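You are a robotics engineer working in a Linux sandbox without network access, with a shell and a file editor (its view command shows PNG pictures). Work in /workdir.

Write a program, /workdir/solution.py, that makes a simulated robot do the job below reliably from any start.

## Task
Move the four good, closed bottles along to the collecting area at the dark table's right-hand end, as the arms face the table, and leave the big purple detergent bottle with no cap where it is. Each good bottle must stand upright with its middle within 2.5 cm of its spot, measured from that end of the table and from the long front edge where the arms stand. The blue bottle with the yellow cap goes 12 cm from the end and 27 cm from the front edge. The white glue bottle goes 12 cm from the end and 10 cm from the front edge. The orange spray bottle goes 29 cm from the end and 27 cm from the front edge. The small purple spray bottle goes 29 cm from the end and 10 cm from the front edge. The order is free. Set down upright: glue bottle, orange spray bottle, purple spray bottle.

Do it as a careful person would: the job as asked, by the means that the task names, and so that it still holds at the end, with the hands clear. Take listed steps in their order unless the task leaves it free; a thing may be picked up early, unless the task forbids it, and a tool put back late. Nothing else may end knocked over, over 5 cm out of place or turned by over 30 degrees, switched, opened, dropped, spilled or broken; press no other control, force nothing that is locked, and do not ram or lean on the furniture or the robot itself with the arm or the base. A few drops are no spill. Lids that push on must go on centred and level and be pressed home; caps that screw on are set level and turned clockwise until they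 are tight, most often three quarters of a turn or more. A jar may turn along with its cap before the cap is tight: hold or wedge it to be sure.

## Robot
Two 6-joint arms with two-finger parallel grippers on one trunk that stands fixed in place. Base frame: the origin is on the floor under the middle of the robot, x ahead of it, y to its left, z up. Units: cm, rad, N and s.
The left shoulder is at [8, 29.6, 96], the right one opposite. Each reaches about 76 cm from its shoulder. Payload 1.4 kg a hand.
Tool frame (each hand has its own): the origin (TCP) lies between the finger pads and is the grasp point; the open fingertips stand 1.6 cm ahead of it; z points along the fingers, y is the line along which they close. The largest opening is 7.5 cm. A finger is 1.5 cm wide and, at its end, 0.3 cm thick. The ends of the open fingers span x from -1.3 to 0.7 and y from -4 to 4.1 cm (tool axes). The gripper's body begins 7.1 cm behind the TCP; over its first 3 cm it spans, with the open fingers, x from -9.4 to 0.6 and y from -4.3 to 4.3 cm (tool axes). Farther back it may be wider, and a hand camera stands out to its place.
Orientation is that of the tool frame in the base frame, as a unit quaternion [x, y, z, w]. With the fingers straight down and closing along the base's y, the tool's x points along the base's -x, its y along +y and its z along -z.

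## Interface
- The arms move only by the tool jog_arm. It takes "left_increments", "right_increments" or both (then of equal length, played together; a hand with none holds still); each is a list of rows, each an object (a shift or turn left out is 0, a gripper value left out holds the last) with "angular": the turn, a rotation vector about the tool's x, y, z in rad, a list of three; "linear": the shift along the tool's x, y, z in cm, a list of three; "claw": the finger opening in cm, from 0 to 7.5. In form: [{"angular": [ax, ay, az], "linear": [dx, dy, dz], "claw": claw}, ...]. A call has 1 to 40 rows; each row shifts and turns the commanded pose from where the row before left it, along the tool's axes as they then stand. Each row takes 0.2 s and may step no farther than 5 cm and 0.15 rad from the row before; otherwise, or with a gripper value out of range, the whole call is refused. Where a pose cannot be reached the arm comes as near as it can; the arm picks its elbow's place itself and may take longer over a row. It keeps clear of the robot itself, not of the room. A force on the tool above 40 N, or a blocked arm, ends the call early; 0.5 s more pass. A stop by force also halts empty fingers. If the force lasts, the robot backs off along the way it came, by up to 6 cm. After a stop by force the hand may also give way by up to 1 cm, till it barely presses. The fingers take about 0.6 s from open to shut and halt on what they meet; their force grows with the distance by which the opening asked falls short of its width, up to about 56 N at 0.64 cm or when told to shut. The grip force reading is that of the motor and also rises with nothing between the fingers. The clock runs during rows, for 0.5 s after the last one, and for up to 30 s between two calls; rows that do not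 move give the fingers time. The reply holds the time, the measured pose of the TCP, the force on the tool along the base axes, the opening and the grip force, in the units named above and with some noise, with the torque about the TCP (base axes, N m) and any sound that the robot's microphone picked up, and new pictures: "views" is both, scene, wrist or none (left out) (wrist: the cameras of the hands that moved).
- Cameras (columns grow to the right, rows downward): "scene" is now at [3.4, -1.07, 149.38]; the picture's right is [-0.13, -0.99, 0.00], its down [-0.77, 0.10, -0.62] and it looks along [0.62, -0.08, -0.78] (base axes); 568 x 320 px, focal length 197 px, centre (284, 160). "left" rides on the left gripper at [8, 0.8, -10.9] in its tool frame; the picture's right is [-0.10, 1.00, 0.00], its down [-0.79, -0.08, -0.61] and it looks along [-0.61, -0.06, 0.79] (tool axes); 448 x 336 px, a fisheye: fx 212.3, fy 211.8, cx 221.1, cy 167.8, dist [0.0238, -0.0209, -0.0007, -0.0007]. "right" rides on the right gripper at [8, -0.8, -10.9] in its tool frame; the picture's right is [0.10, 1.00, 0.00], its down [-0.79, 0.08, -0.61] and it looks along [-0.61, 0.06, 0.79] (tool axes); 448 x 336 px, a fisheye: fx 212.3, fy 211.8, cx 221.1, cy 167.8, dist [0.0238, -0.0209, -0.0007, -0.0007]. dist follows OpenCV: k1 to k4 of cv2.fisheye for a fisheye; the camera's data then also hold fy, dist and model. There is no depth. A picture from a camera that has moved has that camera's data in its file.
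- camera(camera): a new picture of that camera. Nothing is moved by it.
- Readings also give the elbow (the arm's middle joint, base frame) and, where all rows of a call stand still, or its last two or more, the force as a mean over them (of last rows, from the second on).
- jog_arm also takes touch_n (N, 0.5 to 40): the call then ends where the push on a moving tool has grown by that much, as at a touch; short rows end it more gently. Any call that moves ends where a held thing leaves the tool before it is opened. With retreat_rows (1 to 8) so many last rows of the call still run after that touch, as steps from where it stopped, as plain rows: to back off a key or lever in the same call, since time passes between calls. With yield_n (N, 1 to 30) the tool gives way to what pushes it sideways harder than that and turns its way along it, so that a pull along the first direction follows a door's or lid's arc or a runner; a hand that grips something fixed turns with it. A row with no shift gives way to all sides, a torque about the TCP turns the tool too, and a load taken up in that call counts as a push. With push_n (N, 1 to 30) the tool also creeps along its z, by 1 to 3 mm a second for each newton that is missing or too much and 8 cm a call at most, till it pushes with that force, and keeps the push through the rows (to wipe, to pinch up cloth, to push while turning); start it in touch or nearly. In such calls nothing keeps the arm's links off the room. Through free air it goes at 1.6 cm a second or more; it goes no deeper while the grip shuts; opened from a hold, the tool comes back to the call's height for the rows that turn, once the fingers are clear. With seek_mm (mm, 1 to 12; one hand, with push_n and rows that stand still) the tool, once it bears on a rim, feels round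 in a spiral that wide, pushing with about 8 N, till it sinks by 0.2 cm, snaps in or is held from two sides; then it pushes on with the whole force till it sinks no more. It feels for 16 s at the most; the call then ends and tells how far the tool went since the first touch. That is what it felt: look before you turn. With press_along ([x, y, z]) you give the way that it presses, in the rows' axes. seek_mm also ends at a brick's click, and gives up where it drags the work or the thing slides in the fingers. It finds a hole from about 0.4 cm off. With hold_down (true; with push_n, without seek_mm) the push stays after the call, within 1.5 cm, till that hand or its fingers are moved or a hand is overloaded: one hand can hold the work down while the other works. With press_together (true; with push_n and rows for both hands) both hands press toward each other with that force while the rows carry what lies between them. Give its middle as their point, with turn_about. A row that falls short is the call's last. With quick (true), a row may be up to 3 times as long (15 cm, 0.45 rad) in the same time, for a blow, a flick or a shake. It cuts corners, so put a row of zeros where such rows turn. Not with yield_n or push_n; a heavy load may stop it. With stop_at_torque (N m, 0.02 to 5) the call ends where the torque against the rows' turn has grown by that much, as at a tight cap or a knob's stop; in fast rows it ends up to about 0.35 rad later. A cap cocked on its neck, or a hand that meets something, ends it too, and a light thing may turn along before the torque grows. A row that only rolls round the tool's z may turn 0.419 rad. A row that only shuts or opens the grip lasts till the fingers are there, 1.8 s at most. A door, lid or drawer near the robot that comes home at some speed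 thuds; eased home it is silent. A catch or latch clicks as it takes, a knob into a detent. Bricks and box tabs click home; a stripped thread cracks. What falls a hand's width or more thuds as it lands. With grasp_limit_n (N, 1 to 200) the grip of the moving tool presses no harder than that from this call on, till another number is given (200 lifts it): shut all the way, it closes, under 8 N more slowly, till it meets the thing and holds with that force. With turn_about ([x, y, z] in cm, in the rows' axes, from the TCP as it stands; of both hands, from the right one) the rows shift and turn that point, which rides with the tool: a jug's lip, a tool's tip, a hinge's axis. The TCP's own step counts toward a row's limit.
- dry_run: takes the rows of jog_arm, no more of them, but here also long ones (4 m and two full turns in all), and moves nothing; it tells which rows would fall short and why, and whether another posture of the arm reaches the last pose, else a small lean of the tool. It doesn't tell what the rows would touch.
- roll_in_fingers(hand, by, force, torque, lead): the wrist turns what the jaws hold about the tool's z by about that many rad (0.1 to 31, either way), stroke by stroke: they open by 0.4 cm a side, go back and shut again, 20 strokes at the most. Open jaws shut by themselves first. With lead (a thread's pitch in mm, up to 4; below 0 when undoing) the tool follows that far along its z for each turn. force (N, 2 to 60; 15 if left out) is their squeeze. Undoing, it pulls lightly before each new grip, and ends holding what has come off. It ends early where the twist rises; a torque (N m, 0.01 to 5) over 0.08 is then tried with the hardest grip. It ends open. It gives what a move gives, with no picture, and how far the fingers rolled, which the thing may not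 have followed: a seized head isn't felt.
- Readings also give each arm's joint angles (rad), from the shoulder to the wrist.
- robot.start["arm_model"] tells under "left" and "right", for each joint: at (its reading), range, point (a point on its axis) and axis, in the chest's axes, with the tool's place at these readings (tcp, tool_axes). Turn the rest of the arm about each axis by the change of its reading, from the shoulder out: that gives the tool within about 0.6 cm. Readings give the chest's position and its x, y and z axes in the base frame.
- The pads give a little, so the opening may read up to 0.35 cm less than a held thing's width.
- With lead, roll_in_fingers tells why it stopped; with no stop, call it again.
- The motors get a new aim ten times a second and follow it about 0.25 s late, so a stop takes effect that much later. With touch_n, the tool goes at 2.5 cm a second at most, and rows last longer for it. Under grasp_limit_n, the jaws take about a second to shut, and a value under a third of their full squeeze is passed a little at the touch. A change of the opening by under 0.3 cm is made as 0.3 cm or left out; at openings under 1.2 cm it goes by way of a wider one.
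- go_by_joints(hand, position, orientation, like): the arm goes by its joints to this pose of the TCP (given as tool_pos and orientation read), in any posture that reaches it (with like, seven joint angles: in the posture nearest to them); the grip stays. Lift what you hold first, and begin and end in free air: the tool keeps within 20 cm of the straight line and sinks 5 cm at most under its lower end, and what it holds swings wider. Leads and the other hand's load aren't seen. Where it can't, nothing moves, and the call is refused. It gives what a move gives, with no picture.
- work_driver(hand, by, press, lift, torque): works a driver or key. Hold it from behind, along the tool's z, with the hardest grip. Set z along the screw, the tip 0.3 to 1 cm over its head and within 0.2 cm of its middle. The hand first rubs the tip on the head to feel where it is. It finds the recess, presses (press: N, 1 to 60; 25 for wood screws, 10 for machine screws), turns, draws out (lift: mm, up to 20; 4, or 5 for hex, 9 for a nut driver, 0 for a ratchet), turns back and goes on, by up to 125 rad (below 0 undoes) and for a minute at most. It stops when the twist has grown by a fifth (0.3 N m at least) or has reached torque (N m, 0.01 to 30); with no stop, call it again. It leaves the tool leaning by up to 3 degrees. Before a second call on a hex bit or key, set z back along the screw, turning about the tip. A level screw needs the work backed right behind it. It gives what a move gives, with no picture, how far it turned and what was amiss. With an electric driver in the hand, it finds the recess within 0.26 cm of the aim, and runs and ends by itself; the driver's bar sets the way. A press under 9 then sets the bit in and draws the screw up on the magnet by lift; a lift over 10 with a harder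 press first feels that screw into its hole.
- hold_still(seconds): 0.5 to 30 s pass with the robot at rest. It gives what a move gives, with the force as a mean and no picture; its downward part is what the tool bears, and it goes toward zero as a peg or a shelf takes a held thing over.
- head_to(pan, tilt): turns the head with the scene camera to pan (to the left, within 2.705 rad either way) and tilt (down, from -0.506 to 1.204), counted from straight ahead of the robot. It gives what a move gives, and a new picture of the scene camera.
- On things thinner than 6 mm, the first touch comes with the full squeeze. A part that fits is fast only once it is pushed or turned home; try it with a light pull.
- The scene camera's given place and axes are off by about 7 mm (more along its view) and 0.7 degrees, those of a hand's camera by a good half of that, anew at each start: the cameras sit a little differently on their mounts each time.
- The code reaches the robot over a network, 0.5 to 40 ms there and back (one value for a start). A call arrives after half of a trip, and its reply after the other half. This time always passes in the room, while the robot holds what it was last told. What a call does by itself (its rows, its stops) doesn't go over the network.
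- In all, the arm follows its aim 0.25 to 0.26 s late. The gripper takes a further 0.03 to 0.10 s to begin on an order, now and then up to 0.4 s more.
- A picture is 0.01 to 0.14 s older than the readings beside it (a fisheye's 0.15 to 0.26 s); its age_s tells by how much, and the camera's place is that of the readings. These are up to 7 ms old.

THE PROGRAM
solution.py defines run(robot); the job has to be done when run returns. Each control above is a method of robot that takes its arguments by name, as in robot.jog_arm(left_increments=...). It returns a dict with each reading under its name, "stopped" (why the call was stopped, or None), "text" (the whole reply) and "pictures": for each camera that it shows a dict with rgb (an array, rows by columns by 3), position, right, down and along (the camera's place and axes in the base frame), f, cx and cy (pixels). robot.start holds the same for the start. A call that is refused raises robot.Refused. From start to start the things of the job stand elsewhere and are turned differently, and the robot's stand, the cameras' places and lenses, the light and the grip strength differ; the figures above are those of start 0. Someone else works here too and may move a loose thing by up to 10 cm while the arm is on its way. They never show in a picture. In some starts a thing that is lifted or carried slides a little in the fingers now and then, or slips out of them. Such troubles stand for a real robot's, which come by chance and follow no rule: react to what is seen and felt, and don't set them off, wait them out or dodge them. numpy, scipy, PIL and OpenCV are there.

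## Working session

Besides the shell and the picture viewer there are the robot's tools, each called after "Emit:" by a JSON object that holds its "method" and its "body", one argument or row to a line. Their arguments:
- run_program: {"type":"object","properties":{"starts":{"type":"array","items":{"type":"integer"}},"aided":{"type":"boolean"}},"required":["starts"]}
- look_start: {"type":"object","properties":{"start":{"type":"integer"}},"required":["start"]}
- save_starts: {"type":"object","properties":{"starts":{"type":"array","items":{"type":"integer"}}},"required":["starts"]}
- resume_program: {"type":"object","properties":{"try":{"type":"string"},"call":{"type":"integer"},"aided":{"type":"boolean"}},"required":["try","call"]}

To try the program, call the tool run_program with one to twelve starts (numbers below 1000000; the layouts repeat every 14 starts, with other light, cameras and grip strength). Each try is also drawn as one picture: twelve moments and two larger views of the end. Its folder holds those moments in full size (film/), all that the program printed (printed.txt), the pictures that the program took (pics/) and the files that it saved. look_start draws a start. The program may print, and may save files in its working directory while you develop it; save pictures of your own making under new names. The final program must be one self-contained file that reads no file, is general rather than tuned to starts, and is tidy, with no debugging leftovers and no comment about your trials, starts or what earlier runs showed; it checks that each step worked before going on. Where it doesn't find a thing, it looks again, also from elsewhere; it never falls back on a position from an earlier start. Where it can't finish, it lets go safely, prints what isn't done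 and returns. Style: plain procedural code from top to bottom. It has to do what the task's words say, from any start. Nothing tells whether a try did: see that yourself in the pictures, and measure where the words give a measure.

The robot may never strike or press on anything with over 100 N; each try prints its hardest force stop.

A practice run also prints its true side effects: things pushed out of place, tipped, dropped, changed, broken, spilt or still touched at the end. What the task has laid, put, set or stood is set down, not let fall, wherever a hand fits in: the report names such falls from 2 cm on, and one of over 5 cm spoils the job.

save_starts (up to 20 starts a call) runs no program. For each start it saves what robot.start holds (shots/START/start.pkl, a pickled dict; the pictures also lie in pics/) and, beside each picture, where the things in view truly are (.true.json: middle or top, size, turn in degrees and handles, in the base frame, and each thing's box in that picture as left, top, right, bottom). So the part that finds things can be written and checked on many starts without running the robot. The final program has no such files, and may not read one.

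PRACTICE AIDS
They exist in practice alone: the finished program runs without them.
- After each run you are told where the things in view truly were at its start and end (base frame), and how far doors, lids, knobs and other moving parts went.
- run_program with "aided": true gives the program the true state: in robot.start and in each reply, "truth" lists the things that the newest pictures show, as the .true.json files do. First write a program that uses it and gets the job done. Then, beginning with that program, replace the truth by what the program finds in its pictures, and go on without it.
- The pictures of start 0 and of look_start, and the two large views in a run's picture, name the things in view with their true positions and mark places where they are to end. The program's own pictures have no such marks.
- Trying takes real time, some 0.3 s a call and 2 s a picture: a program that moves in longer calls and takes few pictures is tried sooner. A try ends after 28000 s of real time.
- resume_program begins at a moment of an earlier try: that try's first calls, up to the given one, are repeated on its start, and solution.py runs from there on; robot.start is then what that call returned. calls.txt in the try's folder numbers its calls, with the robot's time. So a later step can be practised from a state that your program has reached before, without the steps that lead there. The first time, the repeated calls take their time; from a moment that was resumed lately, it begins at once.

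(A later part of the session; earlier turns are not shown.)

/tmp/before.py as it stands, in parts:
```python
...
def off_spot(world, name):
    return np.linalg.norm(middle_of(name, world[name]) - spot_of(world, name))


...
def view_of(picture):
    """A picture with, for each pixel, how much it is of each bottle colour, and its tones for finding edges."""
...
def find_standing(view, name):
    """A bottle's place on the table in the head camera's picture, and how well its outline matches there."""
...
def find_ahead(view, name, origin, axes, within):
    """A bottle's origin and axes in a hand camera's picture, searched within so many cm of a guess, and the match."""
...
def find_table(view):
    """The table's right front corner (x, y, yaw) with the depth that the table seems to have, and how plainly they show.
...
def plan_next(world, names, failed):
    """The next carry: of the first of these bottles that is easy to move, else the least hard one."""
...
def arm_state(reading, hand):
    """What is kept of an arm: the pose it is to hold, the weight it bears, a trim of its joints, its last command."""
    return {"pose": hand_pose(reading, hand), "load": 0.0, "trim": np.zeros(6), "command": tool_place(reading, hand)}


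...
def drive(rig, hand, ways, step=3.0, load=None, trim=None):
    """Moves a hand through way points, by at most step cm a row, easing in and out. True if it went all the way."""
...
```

```bash
cd /workdir && cat > /tmp/eq.py <<'EOF'
import ast, builtins, importlib.util, pickle, numpy as np, symtable
def load(p,n):
    s=importlib.util.spec_from_file_location(n,p); m=importlib.util.module_from_spec(s); s.loader.exec_module(m); return m
A,B=load('/tmp/before.py','a'),load('/workdir/solution.py','b')
src=open('/workdir/solution.py').read(); tree=ast.parse(src)
loads={n.id for n in ast.walk(tree) if isinstance(n,ast.Name) and isinstance(n.ctx,ast.Load)}
print('unused globals',[k for k in vars(B) if k not in loads and not k.startswith('__')])
for f in tree.body:
    if isinstance(f,ast.FunctionDef):
        st={n.id for n in ast.walk(f) if isinstance(n,ast.Name) and isinstance(n.ctx,ast.Store)}|{a.arg for n in ast.walk(f) if isinstance(n,ast.arguments) for a in n.args+([n.vararg] if n.vararg else [])}
        ld={n.id for n in ast.walk(f) if isinstance(n,ast.Name) and isinstance(n.ctx,ast.Load)}
        un=st-ld-{'_'}; ud=ld-st-set(vars(B))-set(vars(builtins)); sh=st&set(vars(B))
        if un or ud or sh: print(f.name,'unused',un,'undefined',ud,'shadows',sh)
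L=pickle.load(open('runs/011_start101/log.pkl','rb'))
d=0
for e in [e for e in L if e.get('pic') is not None][:40]:
    va,vb=A.view_of(e['pic']),B.view_of(e['pic'])
    if 'origin' in e:
        ra,rb=A.find_ahead(va,e['name'],e['origin'],e['axes'],2),B.find_ahead(vb,e['name'],e['origin'],e['axes'],2)
    elif e['name']=='table': ra,rb=A.find_table(va),B.find_table(vb)
    else: ra,rb=A.find_standing(va,e['name']),B.find_standing(vb,e['name'])
    d=max(d,*[np.abs(np.array(x)-y).max() for x,y in zip(ra,rb)])
print('vision diff',d)
class R:
    Refused=KeyError
    def __init__(s,now): s.rows=[]; s.now=now
    def jog_arm(s,**k): s.rows+=list(k.values())[0]; return {**s.now,'stopped':None,'text':''}
for e in [e for e in L if e['tag']=='plan'][:4]:
    names=[n for n in A.JOBS if A.off_spot(e['world'],n)>1.3]
    pa,pb=A.plan_next(e['world'],names,[]),B.plan_next(e['world'],names,[])
    out=[]
    for M,p in ((A,pa),(B,pb)):
        rig={'robot':R(e['now']),'now':e['now'],p['hand']:M.arm_state(e['now'],p['hand'])}
        M.drive(rig,p['hand'],p['come'],4,load=3.,trim=np.full(6,.02)); out.append(np.array([r['linear']+r['angular'] for r in rig['robot'].rows]))
    print(pa['name'],max(np.abs(pa[k]-pb[k]).max() for k in('pick','put','come')),abs(pa['cost']-pb['cost']),np.abs(out[0]-out[1]).max())
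EOF
python3 /tmp/eq.py; sed -n '/^# -* the job/,$p' solution.py
```

```text
unused globals ['run']
vision diff 0
blue bottle 0.0 0.0 0.0
orange sprayer 0.0 0.0 0.0
orange sprayer 0.0 0.0 0.0
glue bottle 0.0 0.0 0.0
# ---------------------------------------------------------------- the job

HEAD_VIEWS = ((0.1, 0.8), (0.45, 0.85), (-0.25, 0.95), (0.0, 0.6))
SURE, FAINT = 0.45, 0.35  # the match that ends the search for a thing, and the least that counts as found
# The stops on the way to a grip: distance, how far round the guess to search, the least match.
APPROACH = ((STAND_OFF, 4.5, 0.5), (6.0, 1.8, 0.35), (2.5, 1.3, 0.25), (0.0, 1.0, 0.25)) + 3 * ((0.0, 1.3, 0.25),)
MOST_TRIES = 12  # for each bottle
MOST_MISPLACED = 5.5  # a bottle that the hand finds farther than this from the plan needs a new plan
MOST_MISREAD = 3.2  # up to this, the hand's and the head's views differ by the arm's own error, which the aim shares
LAG = 1.1  # how far the soft arm stays behind at the end of a carry
CREEP = 0.065  # how far a bottle comes down beyond its aim, for each N of its weight
SAG = 0.04  # how much lower the hand truly is than it reads, for each cm of further reach


def look(rig, camera):
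    return view_of(rig["robot"].camera(camera=camera)["pictures"][camera])


def survey(rig, world):
    """Brings the places in the world up to date, turning the head for what is unsure. Gives what stayed unseen."""
    best = dict.fromkeys(SHAPES if "table" in world else ["table", *SHAPES], FAINT)
    for pan, tilt in HEAD_VIEWS:
        rig["now"] = rig["robot"].head_to(pan=pan, tilt=tilt)
        view = look(rig, "scene")
        for name in [name for name in best if best[name] < SURE]:
            place, match = find_table(view) if name == "table" else find_standing(view, name)
            if match > best[name]:
                world[name], best[name] = place, match
        if min(best.values()) >= SURE:
            break
    if (pan, tilt) != HEAD_VIEWS[0]:
        rig["now"] = rig["robot"].head_to(pan=HEAD_VIEWS[0][0], tilt=HEAD_VIEWS[0][1])
    return [name for name in best if best[name] == FAINT]


def moved_by_others(rig, world):
    """The bottles that the head camera plainly sees somewhere else than they were, with their new places."""
    view, changes = look(rig, "scene"), {}
    for name in [name for name in SHAPES if name in world]:
        place, match = find_standing(view, name)
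        before = fit_outline(view, name, *upright(world[name]), 0.1 * STANDING, (2, 1.5))[2]
        if match > max(SURE, before + 0.15) and 2.0 < np.linalg.norm(place[:2] - world[name][:2]) < 13:
            changes[name] = place
    return changes


def grip_point(name, origin, axes):
    return origin + JOBS[name]["grip"][0] * axes[:, 2]


def hanging(name, grip):
    """How far a bottle's place of grip lies below the TCP. A grip is the bottle's origin and axes in tool axes."""
    return -grip_point(name, *grip) @ grip[1][:, 2]


def in_hand(rig, hand, name, grip, shifts, spread):
    """Finds a held bottle at one of these shifts from a grip. Gives the grip as it is, and the match."""
    view, (tcp, tool) = look(rig, hand), tool_place(rig["now"], hand)
    origin, axes = tcp + tool @ grip[0], tool @ grip[1]
    guesses = (origin, origin + best_shift(view, name, origin, axes, shifts @ tool.T))
    fits = [fit_outline(view, name, guess, axes, spread, (6, 4, 3, 3)) for guess in guesses]
    origin, axes, match = max(fits, key=lambda fit: fit[2])
    return ((origin - tcp) @ tool, tool.T @ axes), match


def closed_grip(rig, hand, name, origin, axes):
    """How the fingers hold a bottle that stood there before they shut, centred it and squared it."""
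    tcp, tool = tool_place(rig["now"], hand)
    origin, axes = (origin - tcp) @ tool, tool.T @ axes
    if JOBS[name]["flat"]:
        axes = axes @ Rotation.from_rotvec(wrap(np.arctan2(axes[1, 1], axes[1, 0]) - np.pi / 2, np.pi) * UP).as_matrix()
    origin[1] -= grip_point(name, origin, axes)[1]
    shifts = grid(np.linspace(-1.5, 1.5, 21), np.linspace(-0.6, 0.6, 9), np.linspace(-1.2, 1.2, 9))
    return in_hand(rig, hand, name, (origin, axes), shifts, np.array([1, 1, 1, 0.05, 0.05, 0.15]))[0]


def held_grip(rig, hand, name, grip):
    """How the fingers hold a bottle now, which may have slid down in them, and the match."""
    shifts = np.outer(np.arange(-3, 0.5, 0.1), grip[1][:, 2])
    return in_hand(rig, hand, name, grip, shifts, np.array([0.1, 0.1, 0.3, 0.04, 0.04, 0.02]))


def full_width(rig, hand, name):
    return abs(rig["now"][hand + "_width"] - JOBS[name]["grip"][1]) < 0.3


def let_go(rig, hand):
    set_fingers(rig, hand, min(OPEN, rig["now"][hand + "_width"] + 0.8))
    set_fingers(rig, hand, OPEN)


def take(rig, plan, world):
    """Brings the fingers round a bottle, guided by the hand's camera, and shuts them. Gives the grip, or None."""
    hand, name, pick = plan["hand"], plan["name"], plan["pick"].copy()
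    origin, axes = upright(world[name])
    for distance, within, least in APPROACH:
        if not drive(rig, hand, backed_off(hand, pick, distance), 2):
            return None
        settle(rig, hand)
        origin, axes, match = find_ahead(look(rig, hand), name, origin, axes, within)
        seen = grip_point(name, origin, axes)
        jump, misplaced = np.linalg.norm(seen - pick[:3]), np.linalg.norm(seen[:2] - plan["pick"][:2])
        if match < least or jump > 1.6 * within + 0.8 or misplaced > MOST_MISPLACED:
            return None
        pick[:3] = seen
        miss = (seen - rig["now"][hand + "_tool_pos"]) @ Rotation.from_rotvec(pick[3] * UP).as_matrix()
        if distance == 0 and np.all(np.abs(miss) < [0.7, 0.6, 0.6 * JOBS[name]["play"]]):
            set_fingers(rig, hand, 0.0)
            grip = closed_grip(rig, hand, name, origin, axes)
            if full_width(rig, hand, name) and abs(hanging(name, grip)) < 0.8 * JOBS[name]["play"]:
                return grip
            let_go(rig, hand)
    return None


def bear(rig, hand, name):
    """Adjusts the weight that the arm is told to bear, within reason, until the hand is at its height."""
    weight = JOBS[name]["weight"]
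    for _ in range(5):
        low = rig[hand]["pose"][2] - rig["now"][hand + "_tool_pos"][2]
        load = np.clip(rig[hand]["load"] + np.clip(low, -1, 1), 0.8 * weight - 1.2, 1.25 * weight + 1.2)
        if abs(low) < 0.4 or abs(load - rig[hand]["load"]) < 0.05:
            break
        if not drive(rig, hand, rig[hand]["pose"], 1, load=load):
            return False
    return True


def standing_height(hand, pose, start):
    """The height that the hand reads at this pose with the bottle on the table, from what it read at the start."""
    reach, start_reach = (np.linalg.norm(p[:2] - ARM_BASE[hand][:2]) for p in (pose, start))
    return start[2] + SAG * (reach - start_reach)


def set_down(rig, hand, height):
    """Lowers the bottle, lets the table take its weight and leaves the arm without strain at the height it has then."""
    pose = rig[hand]["pose"].copy()
    pose[2] = height - 0.5
    drive(rig, hand, pose, 0.5)
    drive(rig, hand, pose, 1, load=-1.0)
    pose[2] = rig["now"][hand + "_tool_pos"][2]
    drive(rig, hand, pose, 1, load=0.0)


def carry(rig, hand, name, grip, ways):
    """Lifts the bottle a little, takes it along the way points in short stages, and sets it down.

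    It is set down early if it slides too far in the fingers or if the arm is stopped."""
    start, first = hand_pose(rig["now"], hand), hanging(name, grip)
    along = np.r_[0, np.cumsum(np.linalg.norm(np.diff(ways, axis=0) * [1, 1, 0, 12, 12], axis=1) + 1e-6)]
    marks = np.linspace(0, along[-1], int(along[-1] / 10) + 2)
    slide = 0.0
    for last, mark in zip(np.r_[0, marks], marks):
        steps = np.r_[along[(along > last) & (along < mark)], mark]
        stage = np.stack([np.interp(steps, along, column) for column in ways.T], axis=1)
        stage[:, 2] = [standing_height(hand, pose, start) + LIFT + slide for pose in stage]
        going = drive(rig, hand, stage, 2) if mark else drive(rig, hand, stage, 1, load=JOBS[name]["weight"])
        going = going and bear(rig, hand, name) and full_width(rig, hand, name)
        if going:
            now, match = held_grip(rig, hand, name, grip)
            slide = max(0.0, hanging(name, now) - first)
            going = match > 0.25 and first + slide < 1.2 * JOBS[name]["play"]
        if not going:
            rig["now"] = rig["robot"].hold_still(seconds=1.0)
            break
    if rig["now"][hand + "_width"] < 0.3:  # the bottle has slipped out
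        rig[hand] = arm_state(rig["now"], hand)
    else:
        set_down(rig, hand, standing_height(hand, rig[hand]["pose"], start) + slide)


def deliver(rig, plan, world, grip):
    """Carries the held bottle as far as planned from where the hand found it, allowing for the arm's softness."""
    hand, name, lift = plan["hand"], plan["name"], np.array([0, 0, LIFT, 0, 0])
    ways, cost = route(hand, plan["pick"] + lift, plan["put"] + lift, obstacles(world, name), plan["held"])
    travel = (plan["put"] - plan["pick"]) * [1, 1, 0, 0, 0]
    lag = travel * LAG / max(np.linalg.norm(travel), 4.0)
    creep = CREEP * JOBS[name]["weight"] * np.r_[level(plan["put"][3]), 0, 0]
    shift = rig[hand]["pose"] - plan["pick"]
    aim = lag - creep + shift * MOST_MISREAD / max(np.linalg.norm(shift[:2]), MOST_MISREAD)
    if cost < IMPOSSIBLE:
        carry(rig, hand, name, grip, ways + shift + np.outer([0, 0, 0.5, 1], aim - shift))
        world.update(moved(world, name, rig[hand]["pose"] - aim, plan["held"]))


def withdraw(rig, hand, name, world):
    """Opens the fingers, backs away from the bottle and parks the hand."""
    if rig["now"][hand + "_width"] < OPEN - 0.3:
        let_go(rig, hand)
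    distance = np.linalg.norm(rig[hand]["pose"][:3] - grip_point(name, *upright(world[name])))
    drive(rig, hand, backed_off(hand, rig[hand]["pose"], np.clip(STAND_OFF + 3 - distance, 0, STAND_OFF)), 2)
    drive(rig, hand, route(hand, rig[hand]["pose"], PARK[hand], obstacles(world))[0], 4, trim=np.zeros(6))


def move_bottle(rig, plan, world):
    """One try at a planned carry; it ends with the hand empty and parked. True if the bottle was taken."""
    hand, name, grip = plan["hand"], plan["name"], None
    arrived = drive(rig, hand, plan["come"], 4)
    changes = moved_by_others(rig, world)
    if arrived and not changes:
        grip = take(rig, plan, world)
        changes = moved_by_others(rig, world)
    world.update(changes)
    if grip:
        deliver(rig, plan, world, grip)
    withdraw(rig, hand, name, world)
    return grip is not None


def unfinished(world, tries):
    """The bottles that are still to be moved. The closeness asked for eases with each try at a bottle."""
    return [name for name in JOBS if name in world and tries[name] < MOST_TRIES
            and off_spot(world, name) > min(1.3 + 0.1 * tries[name], 1.9)]


def run(robot):
    rig = {"robot": robot, "now": robot.start, **{hand: arm_state(robot.start, hand) for hand in ARM_BASE}}
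    for hand in ARM_BASE:  # back, up and aside, out of the head camera's view of the table
        _, y, z, _, pitch = rig[hand]["pose"]
        drive(rig, hand, [[23, y, z + 1, 0, pitch], [23, y, 104, 0, 70 * DEG], PARK[hand]])
    world, failed, tries = {}, [], dict.fromkeys(JOBS, 0)
    missing = survey(rig, world)
    while "table" in world:
        plan = plan_next(world, unfinished(world, tries), failed)
        if plan is None:
            break
        tries[plan["name"]] += 1
        failed = [] if move_bottle(rig, plan, world) else failed + [plan["pick"]]
        missing = survey(rig, world)
    for name in JOBS:
        if "table" in missing or name in missing:
            print(f"Not done: the {name} or the table's corner is not to be seen standing.")
        elif off_spot(world, name) > 2.5:
            print(f"Not done: the {name} stands {off_spot(world, name):.1f} cm from its spot.")
```

Emit:
{"method": "run_program", "body": {
  "starts": [210,211,212,213,214,215,216,217,218,219,220,221]
}}

```text
start 210: the program ran to its end; ended at 407 s after 241 calls; force stops 0; side effects: none; picture: runs/013_start210/film.png
truly, at the start (base frame, cm): fabric softener middle [58.2, 15.8, 93.1], turned -90.0 degrees; table right end top [58.5, -24.0, 80.0], turned -90.0 degrees; glue bottle middle [46.6, 18.8, 88.7], turned 30.0 degrees; stain spray bottle middle [61.9, 34.8, 91.2], turned -90.0 degrees; linen spray bottle middle [45.0, 33.0, 91.2], turned -90.0 degrees; linen spray bottle trigger middle [45.0, 36.1, 98.0], turned to -0.0 degrees (shut 0.0, open 20.0); lid middle [58.2, 15.8, 104.8], turned -90.0 degrees; stain spray bottle trigger middle [61.9, 37.9, 98.0], turned to -0.0 degrees (shut 0.0, open 20.0); laundry detergent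 middle [59.0, 51.0, 94.1], turned -90.0 degrees; chevron reflector middle [70.4, 12.0, 80.0], its own corners [[67.7, 15.8, 80.0], [67.7, 8.2, 80.0], [74.0, 12.0, 80.0], [74.0, 12.0, 80.0]], 100% lying open
truly, at the end (base frame, cm): fabric softener middle [65.1, -31.9, 93.1], turned -133.0 degrees; table right end top [58.5, -24.0, 80.0], turned -90.0 degrees; glue bottle middle [48.9, -31.4, 88.8], turned -22.0 degrees; stain spray bottle middle [66.9, -14.9, 91.2], turned 150.0 degrees; linen spray bottle middle [49.8, -14.7, 91.2], turned 135.0 degrees; linen spray bottle trigger middle [52.0, -16.9, 98.0], turned to -0.0 degrees (shut 0.0, open 20.0); laundry detergent middle [59.0, 51.0, 94.1], turned -90.0 degrees; lid middle [65.1, -31.9, 104.8], turned -133.0 degrees
truly, parts that move: linen spray bottle trigger turns from 0 (shut) to 20 (open) degrees: -0 at the start, -0 to -0 on the way, -0 at the end; stain spray bottle trigger turns from 0 (shut) to 20 (open) degrees: -0 at the start, -0 to -0 on the way, -0 at the end

start 211: the program ran to its end; ended at 475 s after 283 calls; force stops 0; side effects: none; picture: runs/013_start211/film.png
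truly, at the start (base frame, cm): fabric softener middle [52.0, 23.4, 93.1], turned -90.0 degrees; table right end top [53.5, -19.0, 80.0], turned -90.0 degrees; glue bottle middle [42.5, 28.9, 88.7], turned 179.0 degrees; stain spray bottle middle [57.1, 39.5, 91.2], turned -90.0 degrees; linen spray bottle middle [43.4, 42.1, 91.2], turned -90.0 degrees; linen spray bottle trigger middle [43.4, 45.2, 98.0], turned to -0.0 degrees (shut 0.0, open 20.0); lid middle [52.0, 23.4, 104.8], turned -90.0 degrees; stain spray bottle trigger middle [57.1, 42.6, 98.0], turned to -0.0 degrees (shut 0.0, open 20.0); chevron reflector middle [65.4, 17.0, 80.0], its own corners [[62.7, 20.8, 80.0], [62.7, 13.2, 80.0], [69.0, 17.0, 80.0], [69.0, 17.0, 80.0]], 100% lying open; laundry detergent middle [54.0, 61.5, 94.1], turned -90.0 degrees
truly, at the end (base frame, cm): fabric softener middle [60.6, -25.6, 93.2], turned -134.0 degrees; table right end top [53.5, -19.0, 80.0], turned -90.0 degrees; glue bottle middle [43.5, -25.8, 88.8], turned 152.0 degrees; stain spray bottle middle [61.0, -10.3, 91.2], turned 135.0 degrees; linen spray bottle middle [43.4, -10.2, 91.2], turned 130.0 degrees; laundry detergent middle [54.0, 61.5, 94.1], turned -90.0 degrees; lid middle [60.6, -25.6, 104.9], turned -134.0 degrees
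truly, parts that move: linen spray bottle trigger turns from 0 (shut) to 20 (open) degrees: -0 at the start, -0 to -0 on the way, -0 at the end; stain spray bottle trigger turns from 0 (shut) to 20 (open) degrees: -0 at the start, -0 to -0 on the way, -0 at the end

start 212: the program ran to its end; ended at 281 s after 168 calls; force stops 0; side effects: none; picture: runs/013_start212/film.png
truly, at the start (base frame, cm): fabric softener middle [51.8, 8.7, 93.1], turned -90.0 degrees; table right end top [58.5, -19.0, 80.0], turned -90.0 degrees; glue bottle middle [47.2, 19.9, 88.7], turned 2.0 degrees; stain spray bottle middle [59.8, 33.5, 91.2], turned -90.0 degrees; linen spray bottle middle [47.4, 32.6, 91.2], turned -90.0 degrees; linen spray bottle trigger middle [47.4, 35.7, 98.0], turned to -0.0 degrees (shut 0.0, open 20.0); stain spray bottle trigger middle [59.8, 36.6, 98.0], turned to -0.0 degrees (shut 0.0, open 20.0); lid middle [51.8, 8.7, 104.8], turned -90.0 degrees; laundry detergent middle [59.0, 48.7, 94.1], turned -90.0 degrees; chevron reflector middle [70.4, 17.0, 80.0], its own corners [[67.7, 20.8, 80.0], [67.7, 13.2, 80.0], [74.0, 17.0, 80.0], [74.0, 17.0, 80.0]], 100% lying open
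truly, at the end (base frame, cm): fabric softener middle [65.4, -26.6, 93.2], turned -125.0 degrees; table right end top [58.5, -19.0, 80.0], turned -90.0 degrees; glue bottle middle [48.9, -27.1, 88.7], turned -45.0 degrees; stain spray bottle middle [65.4, -8.5, 91.2], turned 150.0 degrees; linen spray bottle middle [48.4, -8.0, 91.2], turned 141.0 degrees; laundry detergent middle [59.0, 48.7, 94.1], turned -90.0 degrees; lid middle [65.4, -26.6, 104.8], turned -125.0 degrees
truly, parts that move: linen spray bottle trigger turns from 0 (shut) to 20 (open) degrees: -0 at the start, -0 to -0 on the way, -0 at the end; stain spray bottle trigger turns from 0 (shut) to 20 (open) degrees: -0 at the start, -0 to -0 on the way, -0 at the end

start 213: the program ran to its end; ended at 283 s after 172 calls; force stops 0; side effects: none; picture: runs/013_start213/film.png
truly, at the start (base frame, cm): fabric softener middle [62.5, 13.9, 93.1], turned -90.0 degrees; table right end top [58.5, -19.0, 80.0], turned -90.0 degrees; glue bottle middle [45.9, 14.4, 88.7], turned -136.0 degrees; stain spray bottle middle [59.5, 40.6, 91.2], turned -90.0 degrees; linen spray bottle middle [45.2, 42.2, 91.2], turned -90.0 degrees; linen spray bottle trigger middle [45.2, 45.3, 98.0], turned to -0.0 degrees (shut 0.0, open 20.0); stain spray bottle trigger middle [59.5, 43.7, 98.0], turned to -0.0 degrees (shut 0.0, open 20.0); lid middle [62.5, 13.9, 104.8], turned -90.0 degrees; chevron reflector middle [70.4, 17.0, 80.0], its own corners [[67.7, 20.8, 80.0], [67.7, 13.2, 80.0], [74.0, 17.0, 80.0], [74.0, 17.0, 80.0]], 100% lying open; laundry detergent middle [59.0, 59.2, 94.1], turned -90.0 degrees
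truly, at the end (base frame, cm): fabric softener middle [66.7, -25.5, 93.1], turned -121.0 degrees; table right end top [58.5, -19.0, 80.0], turned -90.0 degrees; glue bottle middle [48.7, -25.0, 88.7], turned -178.0 degrees; stain spray bottle middle [65.8, -7.8, 91.2], turned 145.0 degrees; linen spray bottle middle [49.3, -7.7, 91.2], turned 135.0 degrees; laundry detergent middle [59.0, 59.2, 94.1], turned -90.0 degrees; linen spray bottle trigger middle [51.4, -9.8, 98.0], turned to -0.0 degrees (shut 0.0, open 20.0); lid middle [66.7, -25.5, 104.8], turned -121.0 degrees
truly, parts that move: linen spray bottle trigger turns from 0 (shut) to 20 (open) degrees: -0 at the start, -0 to -0 on the way, -0 at the end; stain spray bottle trigger turns from 0 (shut) to 20 (open) degrees: -0 at the start, -0 to -0 on the way, -0 at the end

start 214: the program ran to its end; ended at 519 s after 308 calls; force stops 0; side effects: none; picture: runs/013_start214/film.png
truly, at the start (base frame, cm): fabric softener middle [50.1, 23.2, 93.1], turned -90.0 degrees; table right end top [53.5, -19.0, 80.0], turned -90.0 degrees; glue bottle middle [41.8, 14.9, 88.7], turned -163.0 degrees; stain spray bottle middle [50.5, 37.1, 91.2], turned -90.0 degrees; linen spray bottle middle [41.8, 40.1, 91.2], turned -90.0 degrees; linen spray bottle trigger middle [41.8, 43.2, 98.0], turned to -0.0 degrees (shut 0.0, open 20.0); stain spray bottle trigger middle [50.5, 40.2, 98.0], turned to -0.0 degrees (shut 0.0, open 20.0); lid middle [50.1, 23.2, 104.8], turned -90.0 degrees; laundry detergent middle [54.0, 55.9, 94.1], turned -90.0 degrees; chevron reflector middle [65.4, 17.0, 80.0], its own corners [[62.7, 20.8, 80.0], [62.7, 13.2, 80.0], [69.0, 17.0, 80.0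], [69.0, 17.0, 80.0]], 100% lying open
truly, at the end (base frame, cm): fabric softener middle [60.0, -25.4, 93.1], turned -165.0 degrees; table right end top [53.5, -19.0, 80.0], turned -90.0 degrees; glue bottle middle [43.4, -25.6, 88.7], turned 168.0 degrees; stain spray bottle middle [61.6, -11.4, 91.2], turned 146.0 degrees; linen spray bottle middle [43.7, -10.7, 91.2], turned 135.0 degrees; laundry detergent middle [54.0, 55.9, 94.1], turned -90.0 degrees; lid middle [60.0, -25.4, 104.8], turned -165.0 degrees
truly, parts that move: linen spray bottle trigger turns from 0 (shut) to 20 (open) degrees: -0 at the start, -0 to -0 on the way, -0 at the end; stain spray bottle trigger turns from 0 (shut) to 20 (open) degrees: -0 at the start, -0 to -0 on the way, -0 at the end

start 215: the program ran to its end; ended at 314 s after 180 calls; force stops 0; side effects: none; picture: runs/013_start215/film.png
truly, at the start (base frame, cm): fabric softener middle [69.2, 4.4, 93.1], turned -90.0 degrees; table right end top [53.5, -19.0, 80.0], turned -90.0 degrees; glue bottle middle [41.9, 5.5, 88.7], turned 71.0 degrees; stain spray bottle middle [57.4, 14.2, 91.2], turned -90.0 degrees; linen spray bottle middle [42.4, 19.1, 91.2], turned -90.0 degrees; linen spray bottle trigger middle [42.4, 22.2, 98.0], turned to -0.0 degrees (shut 0.0, open 20.0); laundry detergent middle [54.0, 38.4, 94.1], turned -90.0 degrees; stain spray bottle trigger middle [57.4, 17.3, 98.0], turned to -0.0 degrees (shut 0.0, open 20.0); chevron reflector middle [65.4, 17.0, 80.0], its own corners [[62.7, 20.8, 80.0], [62.7, 13.2, 80.0], [69.0, 17.0, 80.0], [69.0, 17.0, 80.0]], 100% lying open; lid middle [69.2, 4.4, 104.8], turned -90.0 degrees
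truly, at the end (base frame, cm): fabric softener middle [60.7, -26.3, 93.1], turned -113.0 degrees; table right end top [53.5, -19.0, 80.0], turned -90.0 degrees; glue bottle middle [43.6, -26.0, 88.7], turned 47.0 degrees; stain spray bottle middle [60.4, -9.1, 91.2], turned -147.0 degrees; linen spray bottle middle [43.2, -9.6, 91.2], turned -145.0 degrees; laundry detergent middle [54.0, 38.4, 94.1], turned -90.0 degrees; lid middle [60.7, -26.3, 104.8], turned -113.0 degrees; linen spray bottle trigger middle [45.7, -7.9, 98.0], turned to -0.0 degrees (shut 0.0, open 20.0)
truly, parts that move: linen spray bottle trigger turns from 0 (shut) to 20 (open) degrees: -0 at the start, -0 to -0 on the way, -0 at the end; stain spray bottle trigger turns from 0 (shut) to 20 (open) degrees: -0 at the start, -0 to -0 on the way, -0 at the end

start 216: the program ran to its end; ended at 283 s after 153 calls; force stops 0; side effects: none; picture: runs/013_start216/film.png
truly, at the start (base frame, cm): fabric softener middle [60.2, 6.4, 93.1], turned -90.0 degrees; table right end top [53.5, -14.0, 80.0], turned -90.0 degrees; glue bottle middle [42.9, 7.3, 88.7], turned -148.0 degrees; stain spray bottle middle [51.7, 18.0, 91.2], turned -90.0 degrees; linen spray bottle middle [42.3, 18.6, 91.2], turned -90.0 degrees; linen spray bottle trigger middle [42.3, 21.7, 98.0], turned to -0.0 degrees (shut 0.0, open 20.0); laundry detergent middle [54.0, 36.0, 94.1], turned -90.0 degrees; stain spray bottle trigger middle [51.7, 21.1, 98.0], turned to -0.0 degrees (shut 0.0, open 20.0); chevron reflector middle [65.4, 22.0, 80.0], its own corners [[62.7, 25.8, 80.0], [62.7, 18.2, 80.0], [69.0, 22.0, 80.0], [69.0, 22.0, 80.0]], 100% lying open; lid middle [60.2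, 6.4, 104.8], turned -90.0 degrees
truly, at the end (base frame, cm): fabric softener middle [61.2, -21.7, 93.1], turned -115.0 degrees; table right end top [53.5, -14.0, 80.0], turned -90.0 degrees; glue bottle middle [44.5, -21.8, 88.7], turned 166.0 degrees; stain spray bottle middle [61.3, -3.7, 91.3], turned -142.0 degrees; linen spray bottle middle [44.1, -4.6, 91.2], turned -123.0 degrees; laundry detergent middle [54.0, 36.0, 94.1], turned -90.0 degrees; lid middle [61.2, -21.7, 104.8], turned -115.0 degrees
truly, parts that move: linen spray bottle trigger turns from 0 (shut) to 20 (open) degrees: -0 at the start, -0 to -0 on the way, -0 at the end; stain spray bottle trigger turns from 0 (shut) to 20 (open) degrees: -0 at the start, -0 to -0 on the way, -0 at the end

start 217: the program ran to its end; ended at 337 s after 195 calls; force stops 0; side effects: none; picture: runs/013_start217/film.png
truly, at the start (base frame, cm): fabric softener middle [49.7, 23.8, 93.1], turned -90.0 degrees; table right end top [53.5, -19.0, 80.0], turned -90.0 degrees; glue bottle middle [41.1, 27.2, 88.7], turned 102.0 degrees; stain spray bottle middle [55.5, 43.0, 91.2], turned -90.0 degrees; linen spray bottle middle [42.8, 42.4, 91.2], turned -90.0 degrees; lid middle [49.7, 23.8, 104.8], turned -90.0 degrees; linen spray bottle trigger middle [42.8, 45.5, 98.0], turned to -0.0 degrees (shut 0.0, open 20.0); stain spray bottle trigger middle [55.5, 46.1, 98.0], turned to -0.0 degrees (shut 0.0, open 20.0); chevron reflector middle [65.4, 17.0, 80.0], its own corners [[62.7, 20.8, 80.0], [62.7, 13.2, 80.0], [69.0, 17.0, 80.0], [69.0, 17.0, 80.0]], 100% lying open; laundry detergent middle [54.0, 59.0, 94.1], turned -90.0 degrees
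truly, at the end (base frame, cm): fabric softener middle [61.7, -26.2, 93.1], turned -137.0 degrees; table right end top [53.5, -19.0, 80.0], turned -90.0 degrees; glue bottle middle [44.6, -26.1, 88.7], turned 71.0 degrees; stain spray bottle middle [60.4, -8.2, 91.2], turned 146.0 degrees; linen spray bottle middle [43.3, -9.4, 91.2], turned 134.0 degrees; laundry detergent middle [54.0, 59.0, 94.1], turned -90.0 degrees; lid middle [61.7, -26.2, 104.8], turned -137.0 degrees
truly, parts that move: linen spray bottle trigger turns from 0 (shut) to 20 (open) degrees: -0 at the start, -0 to -0 on the way, -0 at the end; stain spray bottle trigger turns from 0 (shut) to 20 (open) degrees: -0 at the start, -0 to -0 on the way, -0 at the end

start 218: the program ran to its end; ended at 359 s after 211 calls; force stops 0; side effects: none; picture: runs/013_start218/film.png
truly, at the start (base frame, cm): fabric softener middle [56.6, 14.0, 93.1], turned -90.0 degrees; table right end top [58.5, -24.0, 80.0], turned -90.0 degrees; glue bottle middle [45.8, 15.1, 88.7], turned -168.0 degrees; stain spray bottle middle [55.8, 37.6, 91.2], turned -90.0 degrees; linen spray bottle middle [45.7, 38.3, 91.2], turned -90.0 degrees; linen spray bottle trigger middle [45.7, 41.4, 98.0], turned to -0.0 degrees (shut 0.0, open 20.0); lid middle [56.6, 14.0, 104.8], turned -90.0 degrees; laundry detergent middle [59.0, 54.6, 94.1], turned -90.0 degrees; chevron reflector middle [70.4, 12.0, 80.0], its own corners [[67.7, 15.8, 80.0], [67.7, 8.2, 80.0], [74.0, 12.0, 80.0], [74.0, 12.0, 80.0]], 100% lying open
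truly, at the end (base frame, cm): fabric softener middle [65.9, -30.9, 93.2], turned -130.0 degrees; table right end top [58.5, -24.0, 80.0], turned -90.0 degrees; glue bottle middle [49.0, -30.6, 88.8], turned 153.0 degrees; stain spray bottle middle [67.3, -14.5, 91.2], turned 139.0 degrees; linen spray bottle middle [49.7, -13.6, 91.2], turned 134.0 degrees; linen spray bottle trigger middle [51.8, -15.8, 98.0], turned to -0.0 degrees (shut 0.0, open 20.0); laundry detergent middle [59.0, 54.6, 94.1], turned -90.0 degrees; lid middle [65.9, -30.9, 104.9], turned -130.0 degrees
truly, parts that move: linen spray bottle trigger turns from 0 (shut) to 20 (open) degrees: -0 at the start, -0 to -0 on the way, -0 at the end; stain spray bottle trigger turns from 0 (shut) to 20 (open) degrees: -0 at the start, -0 to -0 on the way, -0 at the end

start 219: the program ran to its end; ended at 385 s after 224 calls; force stops 0; side effects: none; picture: runs/013_start219/film.png
truly, at the start (base frame, cm): fabric softener middle [69.0, 3.9, 93.1], turned -90.0 degrees; table right end top [58.5, -19.0, 80.0], turned -90.0 degrees; glue bottle middle [47.9, 20.7, 88.7], turned 52.0 degrees; stain spray bottle middle [56.4, 31.2, 91.2], turned -90.0 degrees; linen spray bottle middle [46.3, 35.6, 91.2], turned -90.0 degrees; linen spray bottle trigger middle [46.3, 38.7, 98.0], turned to -0.0 degrees (shut 0.0, open 20.0); laundry detergent middle [59.0, 52.8, 94.1], turned -90.0 degrees; chevron reflector middle [70.4, 17.0, 80.0], its own corners [[67.7, 20.8, 80.0], [67.7, 13.2, 80.0], [74.0, 17.0, 80.0], [74.0, 17.0, 80.0]], 100% lying open
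truly, at the end (base frame, cm): fabric softener middle [65.8, -26.0, 93.2], turned -113.0 degrees; table right end top [58.5, -19.0, 80.0], turned -90.0 degrees; glue bottle middle [48.3, -26.1, 88.7], turned 8.0 degrees; stain spray bottle middle [65.5, -8.7, 91.2], turned 140.0 degrees; linen spray bottle middle [49.4, -8.0, 91.2], turned 138.0 degrees; laundry detergent middle [59.0, 52.8, 94.1], turned -90.0 degrees; linen spray bottle trigger middle [51.6, -10.1, 98.0], turned to -0.0 degrees (shut 0.0, open 20.0); lid middle [65.8, -26.0, 104.9], turned -113.0 degrees
truly, parts that move: linen spray bottle trigger turns from 0 (shut) to 20 (open) degrees: -0 at the start, -0 to -0 on the way, -0 at the end; stain spray bottle trigger turns from 0 (shut) to 20 (open) degrees: -0 at the start, -0 to -0 on the way, -0 at the end

start 220: the program ran to its end; ended at 472 s after 274 calls; force stops 0; side effects: none; picture: runs/013_start220/film.png
truly, at the start (base frame, cm): fabric softener middle [62.6, 11.8, 93.1], turned -90.0 degrees; table right end top [58.5, -19.0, 80.0], turned -90.0 degrees; glue bottle middle [49.6, 22.6, 88.7], turned 3.0 degrees; stain spray bottle middle [59.0, 34.9, 91.2], turned -90.0 degrees; linen spray bottle middle [49.2, 33.0, 91.2], turned -90.0 degrees; linen spray bottle trigger middle [49.2, 36.1, 98.0], turned to -0.0 degrees (shut 0.0, open 20.0); laundry detergent middle [59.0, 58.4, 94.1], turned -90.0 degrees; lid middle [62.6, 11.8, 104.8], turned -90.0 degrees
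truly, at the end (base frame, cm): fabric softener middle [66.2, -26.1, 93.1], turned -123.0 degrees; table right end top [58.5, -19.0, 80.0], turned -90.0 degrees; glue bottle middle [49.1, -26.0, 88.7], turned -43.0 degrees; stain spray bottle middle [66.8, -8.3, 91.2], turned 120.0 degrees; linen spray bottle middle [49.5, -7.9, 91.2], turned 138.0 degrees; laundry detergent middle [59.0, 58.4, 94.1], turned -90.0 degrees; linen spray bottle trigger middle [51.8, -10.0, 98.0], turned to -0.0 degrees (shut 0.0, open 20.0); lid middle [66.2, -26.1, 104.8], turned -123.0 degrees
truly, parts that move: linen spray bottle trigger turns from 0 (shut) to 20 (open) degrees: -0 at the start, -0 to -0 on the way, -0 at the end; stain spray bottle trigger turns from 0 (shut) to 20 (open) degrees: -0 at the start, -0 to -0 on the way, -0 at the end

start 221: the program ran to its end; ended at 646 s after 380 calls; force stops 0; side effects: none; picture: runs/013_start221/film.png
truly, at the start (base frame, cm): fabric softener middle [57.1, 22.0, 93.1], turned -90.0 degrees; table right end top [58.5, -19.0, 80.0], turned -90.0 degrees; glue bottle middle [45.8, 11.4, 88.7], turned -101.0 degrees; stain spray bottle middle [59.0, 40.9, 91.2], turned -90.0 degrees; linen spray bottle middle [47.5, 37.4, 91.2], turned -90.0 degrees; linen spray bottle trigger middle [47.5, 40.5, 98.0], turned to -0.0 degrees (shut 0.0, open 20.0); lid middle [57.1, 22.0, 104.8], turned -90.0 degrees; stain spray bottle trigger middle [59.0, 44.0, 98.0], turned to -0.0 degrees (shut 0.0, open 20.0); laundry detergent middle [59.0, 59.1, 94.1], turned -90.0 degrees; chevron reflector middle [70.4, 17.0, 80.0], its own corners [[67.7, 20.8, 80.0], [67.7, 13.2, 80.0], [74.0, 17.0, 80.0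], [74.0, 17.0, 80.0]], 100% lying open
truly, at the end (base frame, cm): fabric softener middle [65.8, -26.6, 93.1], turned -153.0 degrees; table right end top [58.5, -19.0, 80.0], turned -90.0 degrees; glue bottle middle [48.6, -26.1, 88.7], turned -140.0 degrees; stain spray bottle middle [67.2, -9.5, 91.2], turned 130.0 degrees; linen spray bottle middle [49.6, -10.0, 91.2], turned 134.0 degrees; laundry detergent middle [59.0, 59.1, 94.1], turned -90.0 degrees; linen spray bottle trigger middle [51.7, -12.3, 98.0], turned to -0.0 degrees (shut 0.0, open 20.0); lid middle [65.8, -26.6, 104.8], turned -153.0 degrees
truly, parts that move: linen spray bottle trigger turns from 0 (shut) to 20 (open) degrees: -0 at the start, -0 to -0 on the way, -0 at the end; stain spray bottle trigger turns from 0 (shut) to 20 (open) degrees: -0 at the start, -0 to -0 on the way, -0 at the end
```

```bash
cd /workdir && ls runs/013_start210 runs/013_start221 | head -30; cat runs/013_*/printed.txt | head -20
cat > dev/score.py <<'EOF'
import numpy as np
# start: table end top, blue, glue, orange, purple (true end places from the replies)
R={
210:((58.5,-24),(65.1,-31.9),(48.9,-31.4),(66.9,-14.9),(49.8,-14.7)),
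211:((53.5,-19),(60.6,-25.6),(43.5,-25.8),(61.0,-10.3),(43.4,-10.2)),
212:((58.5,-19),(65.4,-26.6),(48.9,-27.1),(65.4,-8.5),(48.4,-8.0)),
213:((58.5,-19),(66.7,-25.5),(48.7,-25.0),(65.8,-7.8),(49.3,-7.7)),
214:((53.5,-19),(60.0,-25.4),(43.4,-25.6),(61.6,-11.4),(43.7,-10.7)),
215:((53.5,-19),(60.7,-26.3),(43.6,-26.0),(60.4,-9.1),(43.2,-9.6)),
216:((53.5,-14),(61.2,-21.7),(44.5,-21.8),(61.3,-3.7),(44.1,-4.6)),
217:((53.5,-19),(61.7,-26.2),(44.6,-26.1),(60.4,-8.2),(43.3,-9.4)),
218:((58.5,-24),(65.9,-30.9),(49.0,-30.6),(67.3,-14.5),(49.7,-13.6)),
219:((58.5,-19),(65.8,-26.0),(48.3,-26.1),(65.5,-8.7),(49.4,-8.0)),
220:((58.5,-19),(66.2,-26.1),(49.1,-26.0),(66.8,-8.3),(49.5,-7.9)),
221:((58.5,-19),(65.8,-26.6),(48.6,-26.1),(67.2,-9.5),(49.6,-10.0)),
}
for s,(t,*b) in R.items():
    e=np.array(b)-(np.array(t)-[19.5,19]+[[27,12],[10,12],[27,29],[10,29]])
    print(s,np.linalg.norm(e,axis=1).round(2),e.round(1).tolist())
EOF
python3 dev/score.py; head -30 runs/013_start214/calls.txt | cut -c1-260
```

```text
runs/013_start210:
calls.txt
film
film.png
pics
printed.txt
solution.py

runs/013_start221:
calls.txt
film
film.png
pics
printed.txt
solution.py
210 [1.27 0.41 1.27 1.06] [[-0.9, -0.9], [-0.1, -0.4], [0.9, -0.9], [0.8, -0.7]]
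211 [0.57 0.54 1.3  1.34] [[-0.4, 0.4], [-0.5, 0.2], [0.0, -1.3], [-0.6, -1.2]]
212 [0.85 1.1  0.78 1.17] [[-0.6, -0.6], [-0.1, -1.1], [-0.6, 0.5], [-0.6, 1.0]]
213 [0.86 1.04 1.22 1.33] [[0.7, 0.5], [-0.3, 1.0], [-0.2, 1.2], [0.3, 1.3]]
214 [1.17 0.72 2.47 1.73] [[-1.0, 0.6], [-0.6, 0.4], [0.6, -2.4], [-0.3, -1.7]]
215 [0.42 0.4  0.61 1.  ] [[-0.3, -0.3], [-0.4, 0.0], [-0.6, -0.1], [-0.8, -0.6]]
216 [0.73 0.94 0.42 0.61] [[0.2, -0.7], [0.5, -0.8], [0.3, 0.3], [0.1, -0.6]]
217 [0.73 0.61 1.   0.81] [[0.7, -0.2], [0.6, -0.1], [-0.6, 0.8], [-0.7, -0.4]]
218 [0.14 0.4  1.39 0.81] [[-0.1, 0.1], [0.0, 0.4], [1.3, -0.5], [0.7, 0.4]]
219 [0.2  0.71 0.58 1.08] [[-0.2, 0.0], [-0.7, -0.1], [-0.5, 0.3], [0.4, 1.0]]
220 [0.22 0.1  1.06 1.21] [[0.2, -0.1], [0.1, 0.0], [0.8, 0.7], [0.5, 1.1]]
221 [0.63 0.41 1.3  1.17] [[-0.2, -0.6], [-0.4, -0.1], [1.2, -0.5], [0.6, -1.0]]
1 7.6 s jog_arm
2 14.9 s jog_arm
3 16.1 s head_to
4 16.1 s camera
5 27.3 s jog_arm
6 27.3 s camera
7 30.3 s jog_arm
8 31.2 s jog_arm
9 31.3 s camera
10 33.5 s jog_arm
11 34.5 s jog_arm
12 35.4 s jog_arm
13 35.4 s camera
14 36.9 s jog_arm
15 36.9 s camera
16 38.1 s jog_arm
17 38.1 s camera
18 40.6 s jog_arm
19 40.7 s camera
20 40.8 s camera
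21 47.5 s jog_arm
22 47.5 s camera
23 51.1 s jog_arm
24 52.6 s hold_still
25 53.7 s jog_arm
26 55.2 s jog_arm
27 56.4 s jog_arm
28 65.0 s jog_arm
29 65.9 s jog_arm
30 66.9 s head_to
```

View /workdir/runs/013_start214/film.png

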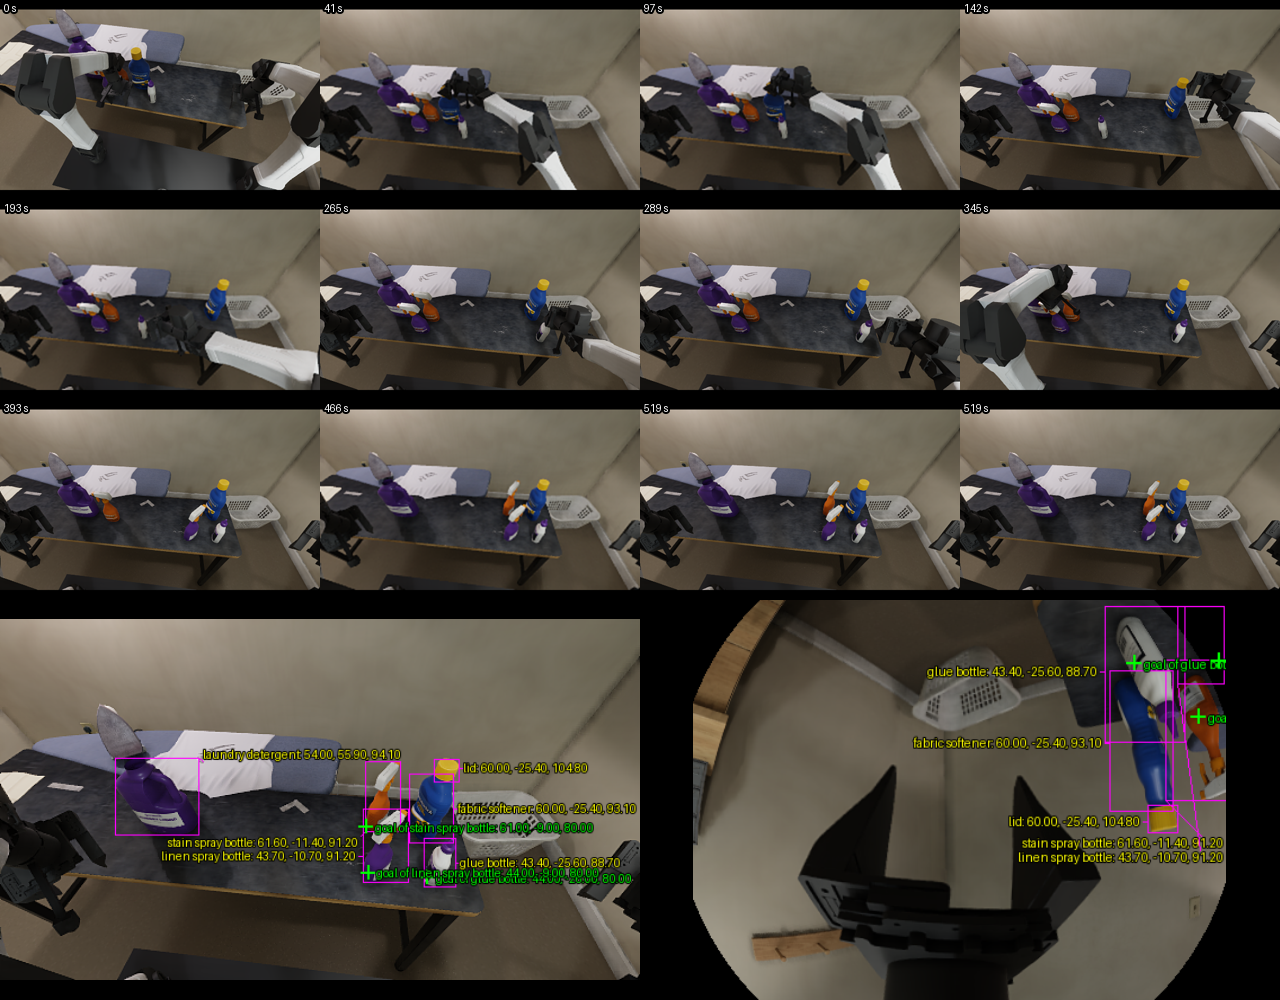

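```bash
cd /workdir && ls runs/013_start214/pics | head -20; ls runs/013_start214/pics | wc -l; grep -n "head_to\|hold_still" runs/013_start214/calls.txt | cut -d: -f2 | tr '\n' ';'; f=$(ls runs/013_start214/pics/*scene.json | tail -1); cat $f | head -40
```

```text
000_left.json
000_left.png
000_right.json
000_right.png
000_scene.json
000_scene.png
005_scene.json
005_scene.png
006_scene.json
006_scene.png
009_scene.json
009_scene.png
012_right.json
012_right.png
017_right.json
017_right.png
019_right.json
019_right.png
021_right.json
021_right.png
246
3 16.1 s head_to;24 52.6 s hold_still;30 66.9 s head_to;70 135.3 s head_to;97 180.5 s head_to;136 241.6 s head_to;138 244.6 s head_to;140 246.3 s head_to;156 270.4 s hold_still;161 280.2 s head_to;189 323.5 s head_to;231 393.1 s head_to;277 466.6 s head_to;307 519.5 s head_to;{"position": [3.99, 0.87, 150.21], "right": [0.1005, -0.9949, 0.0], "down": [-0.7133, -0.0721, -0.6972], "along": [0.6936, 0.0701, -0.7169], "f": 234.4, "cx": 284.0, "cy": 160.0, "age_s": 0.033}
```

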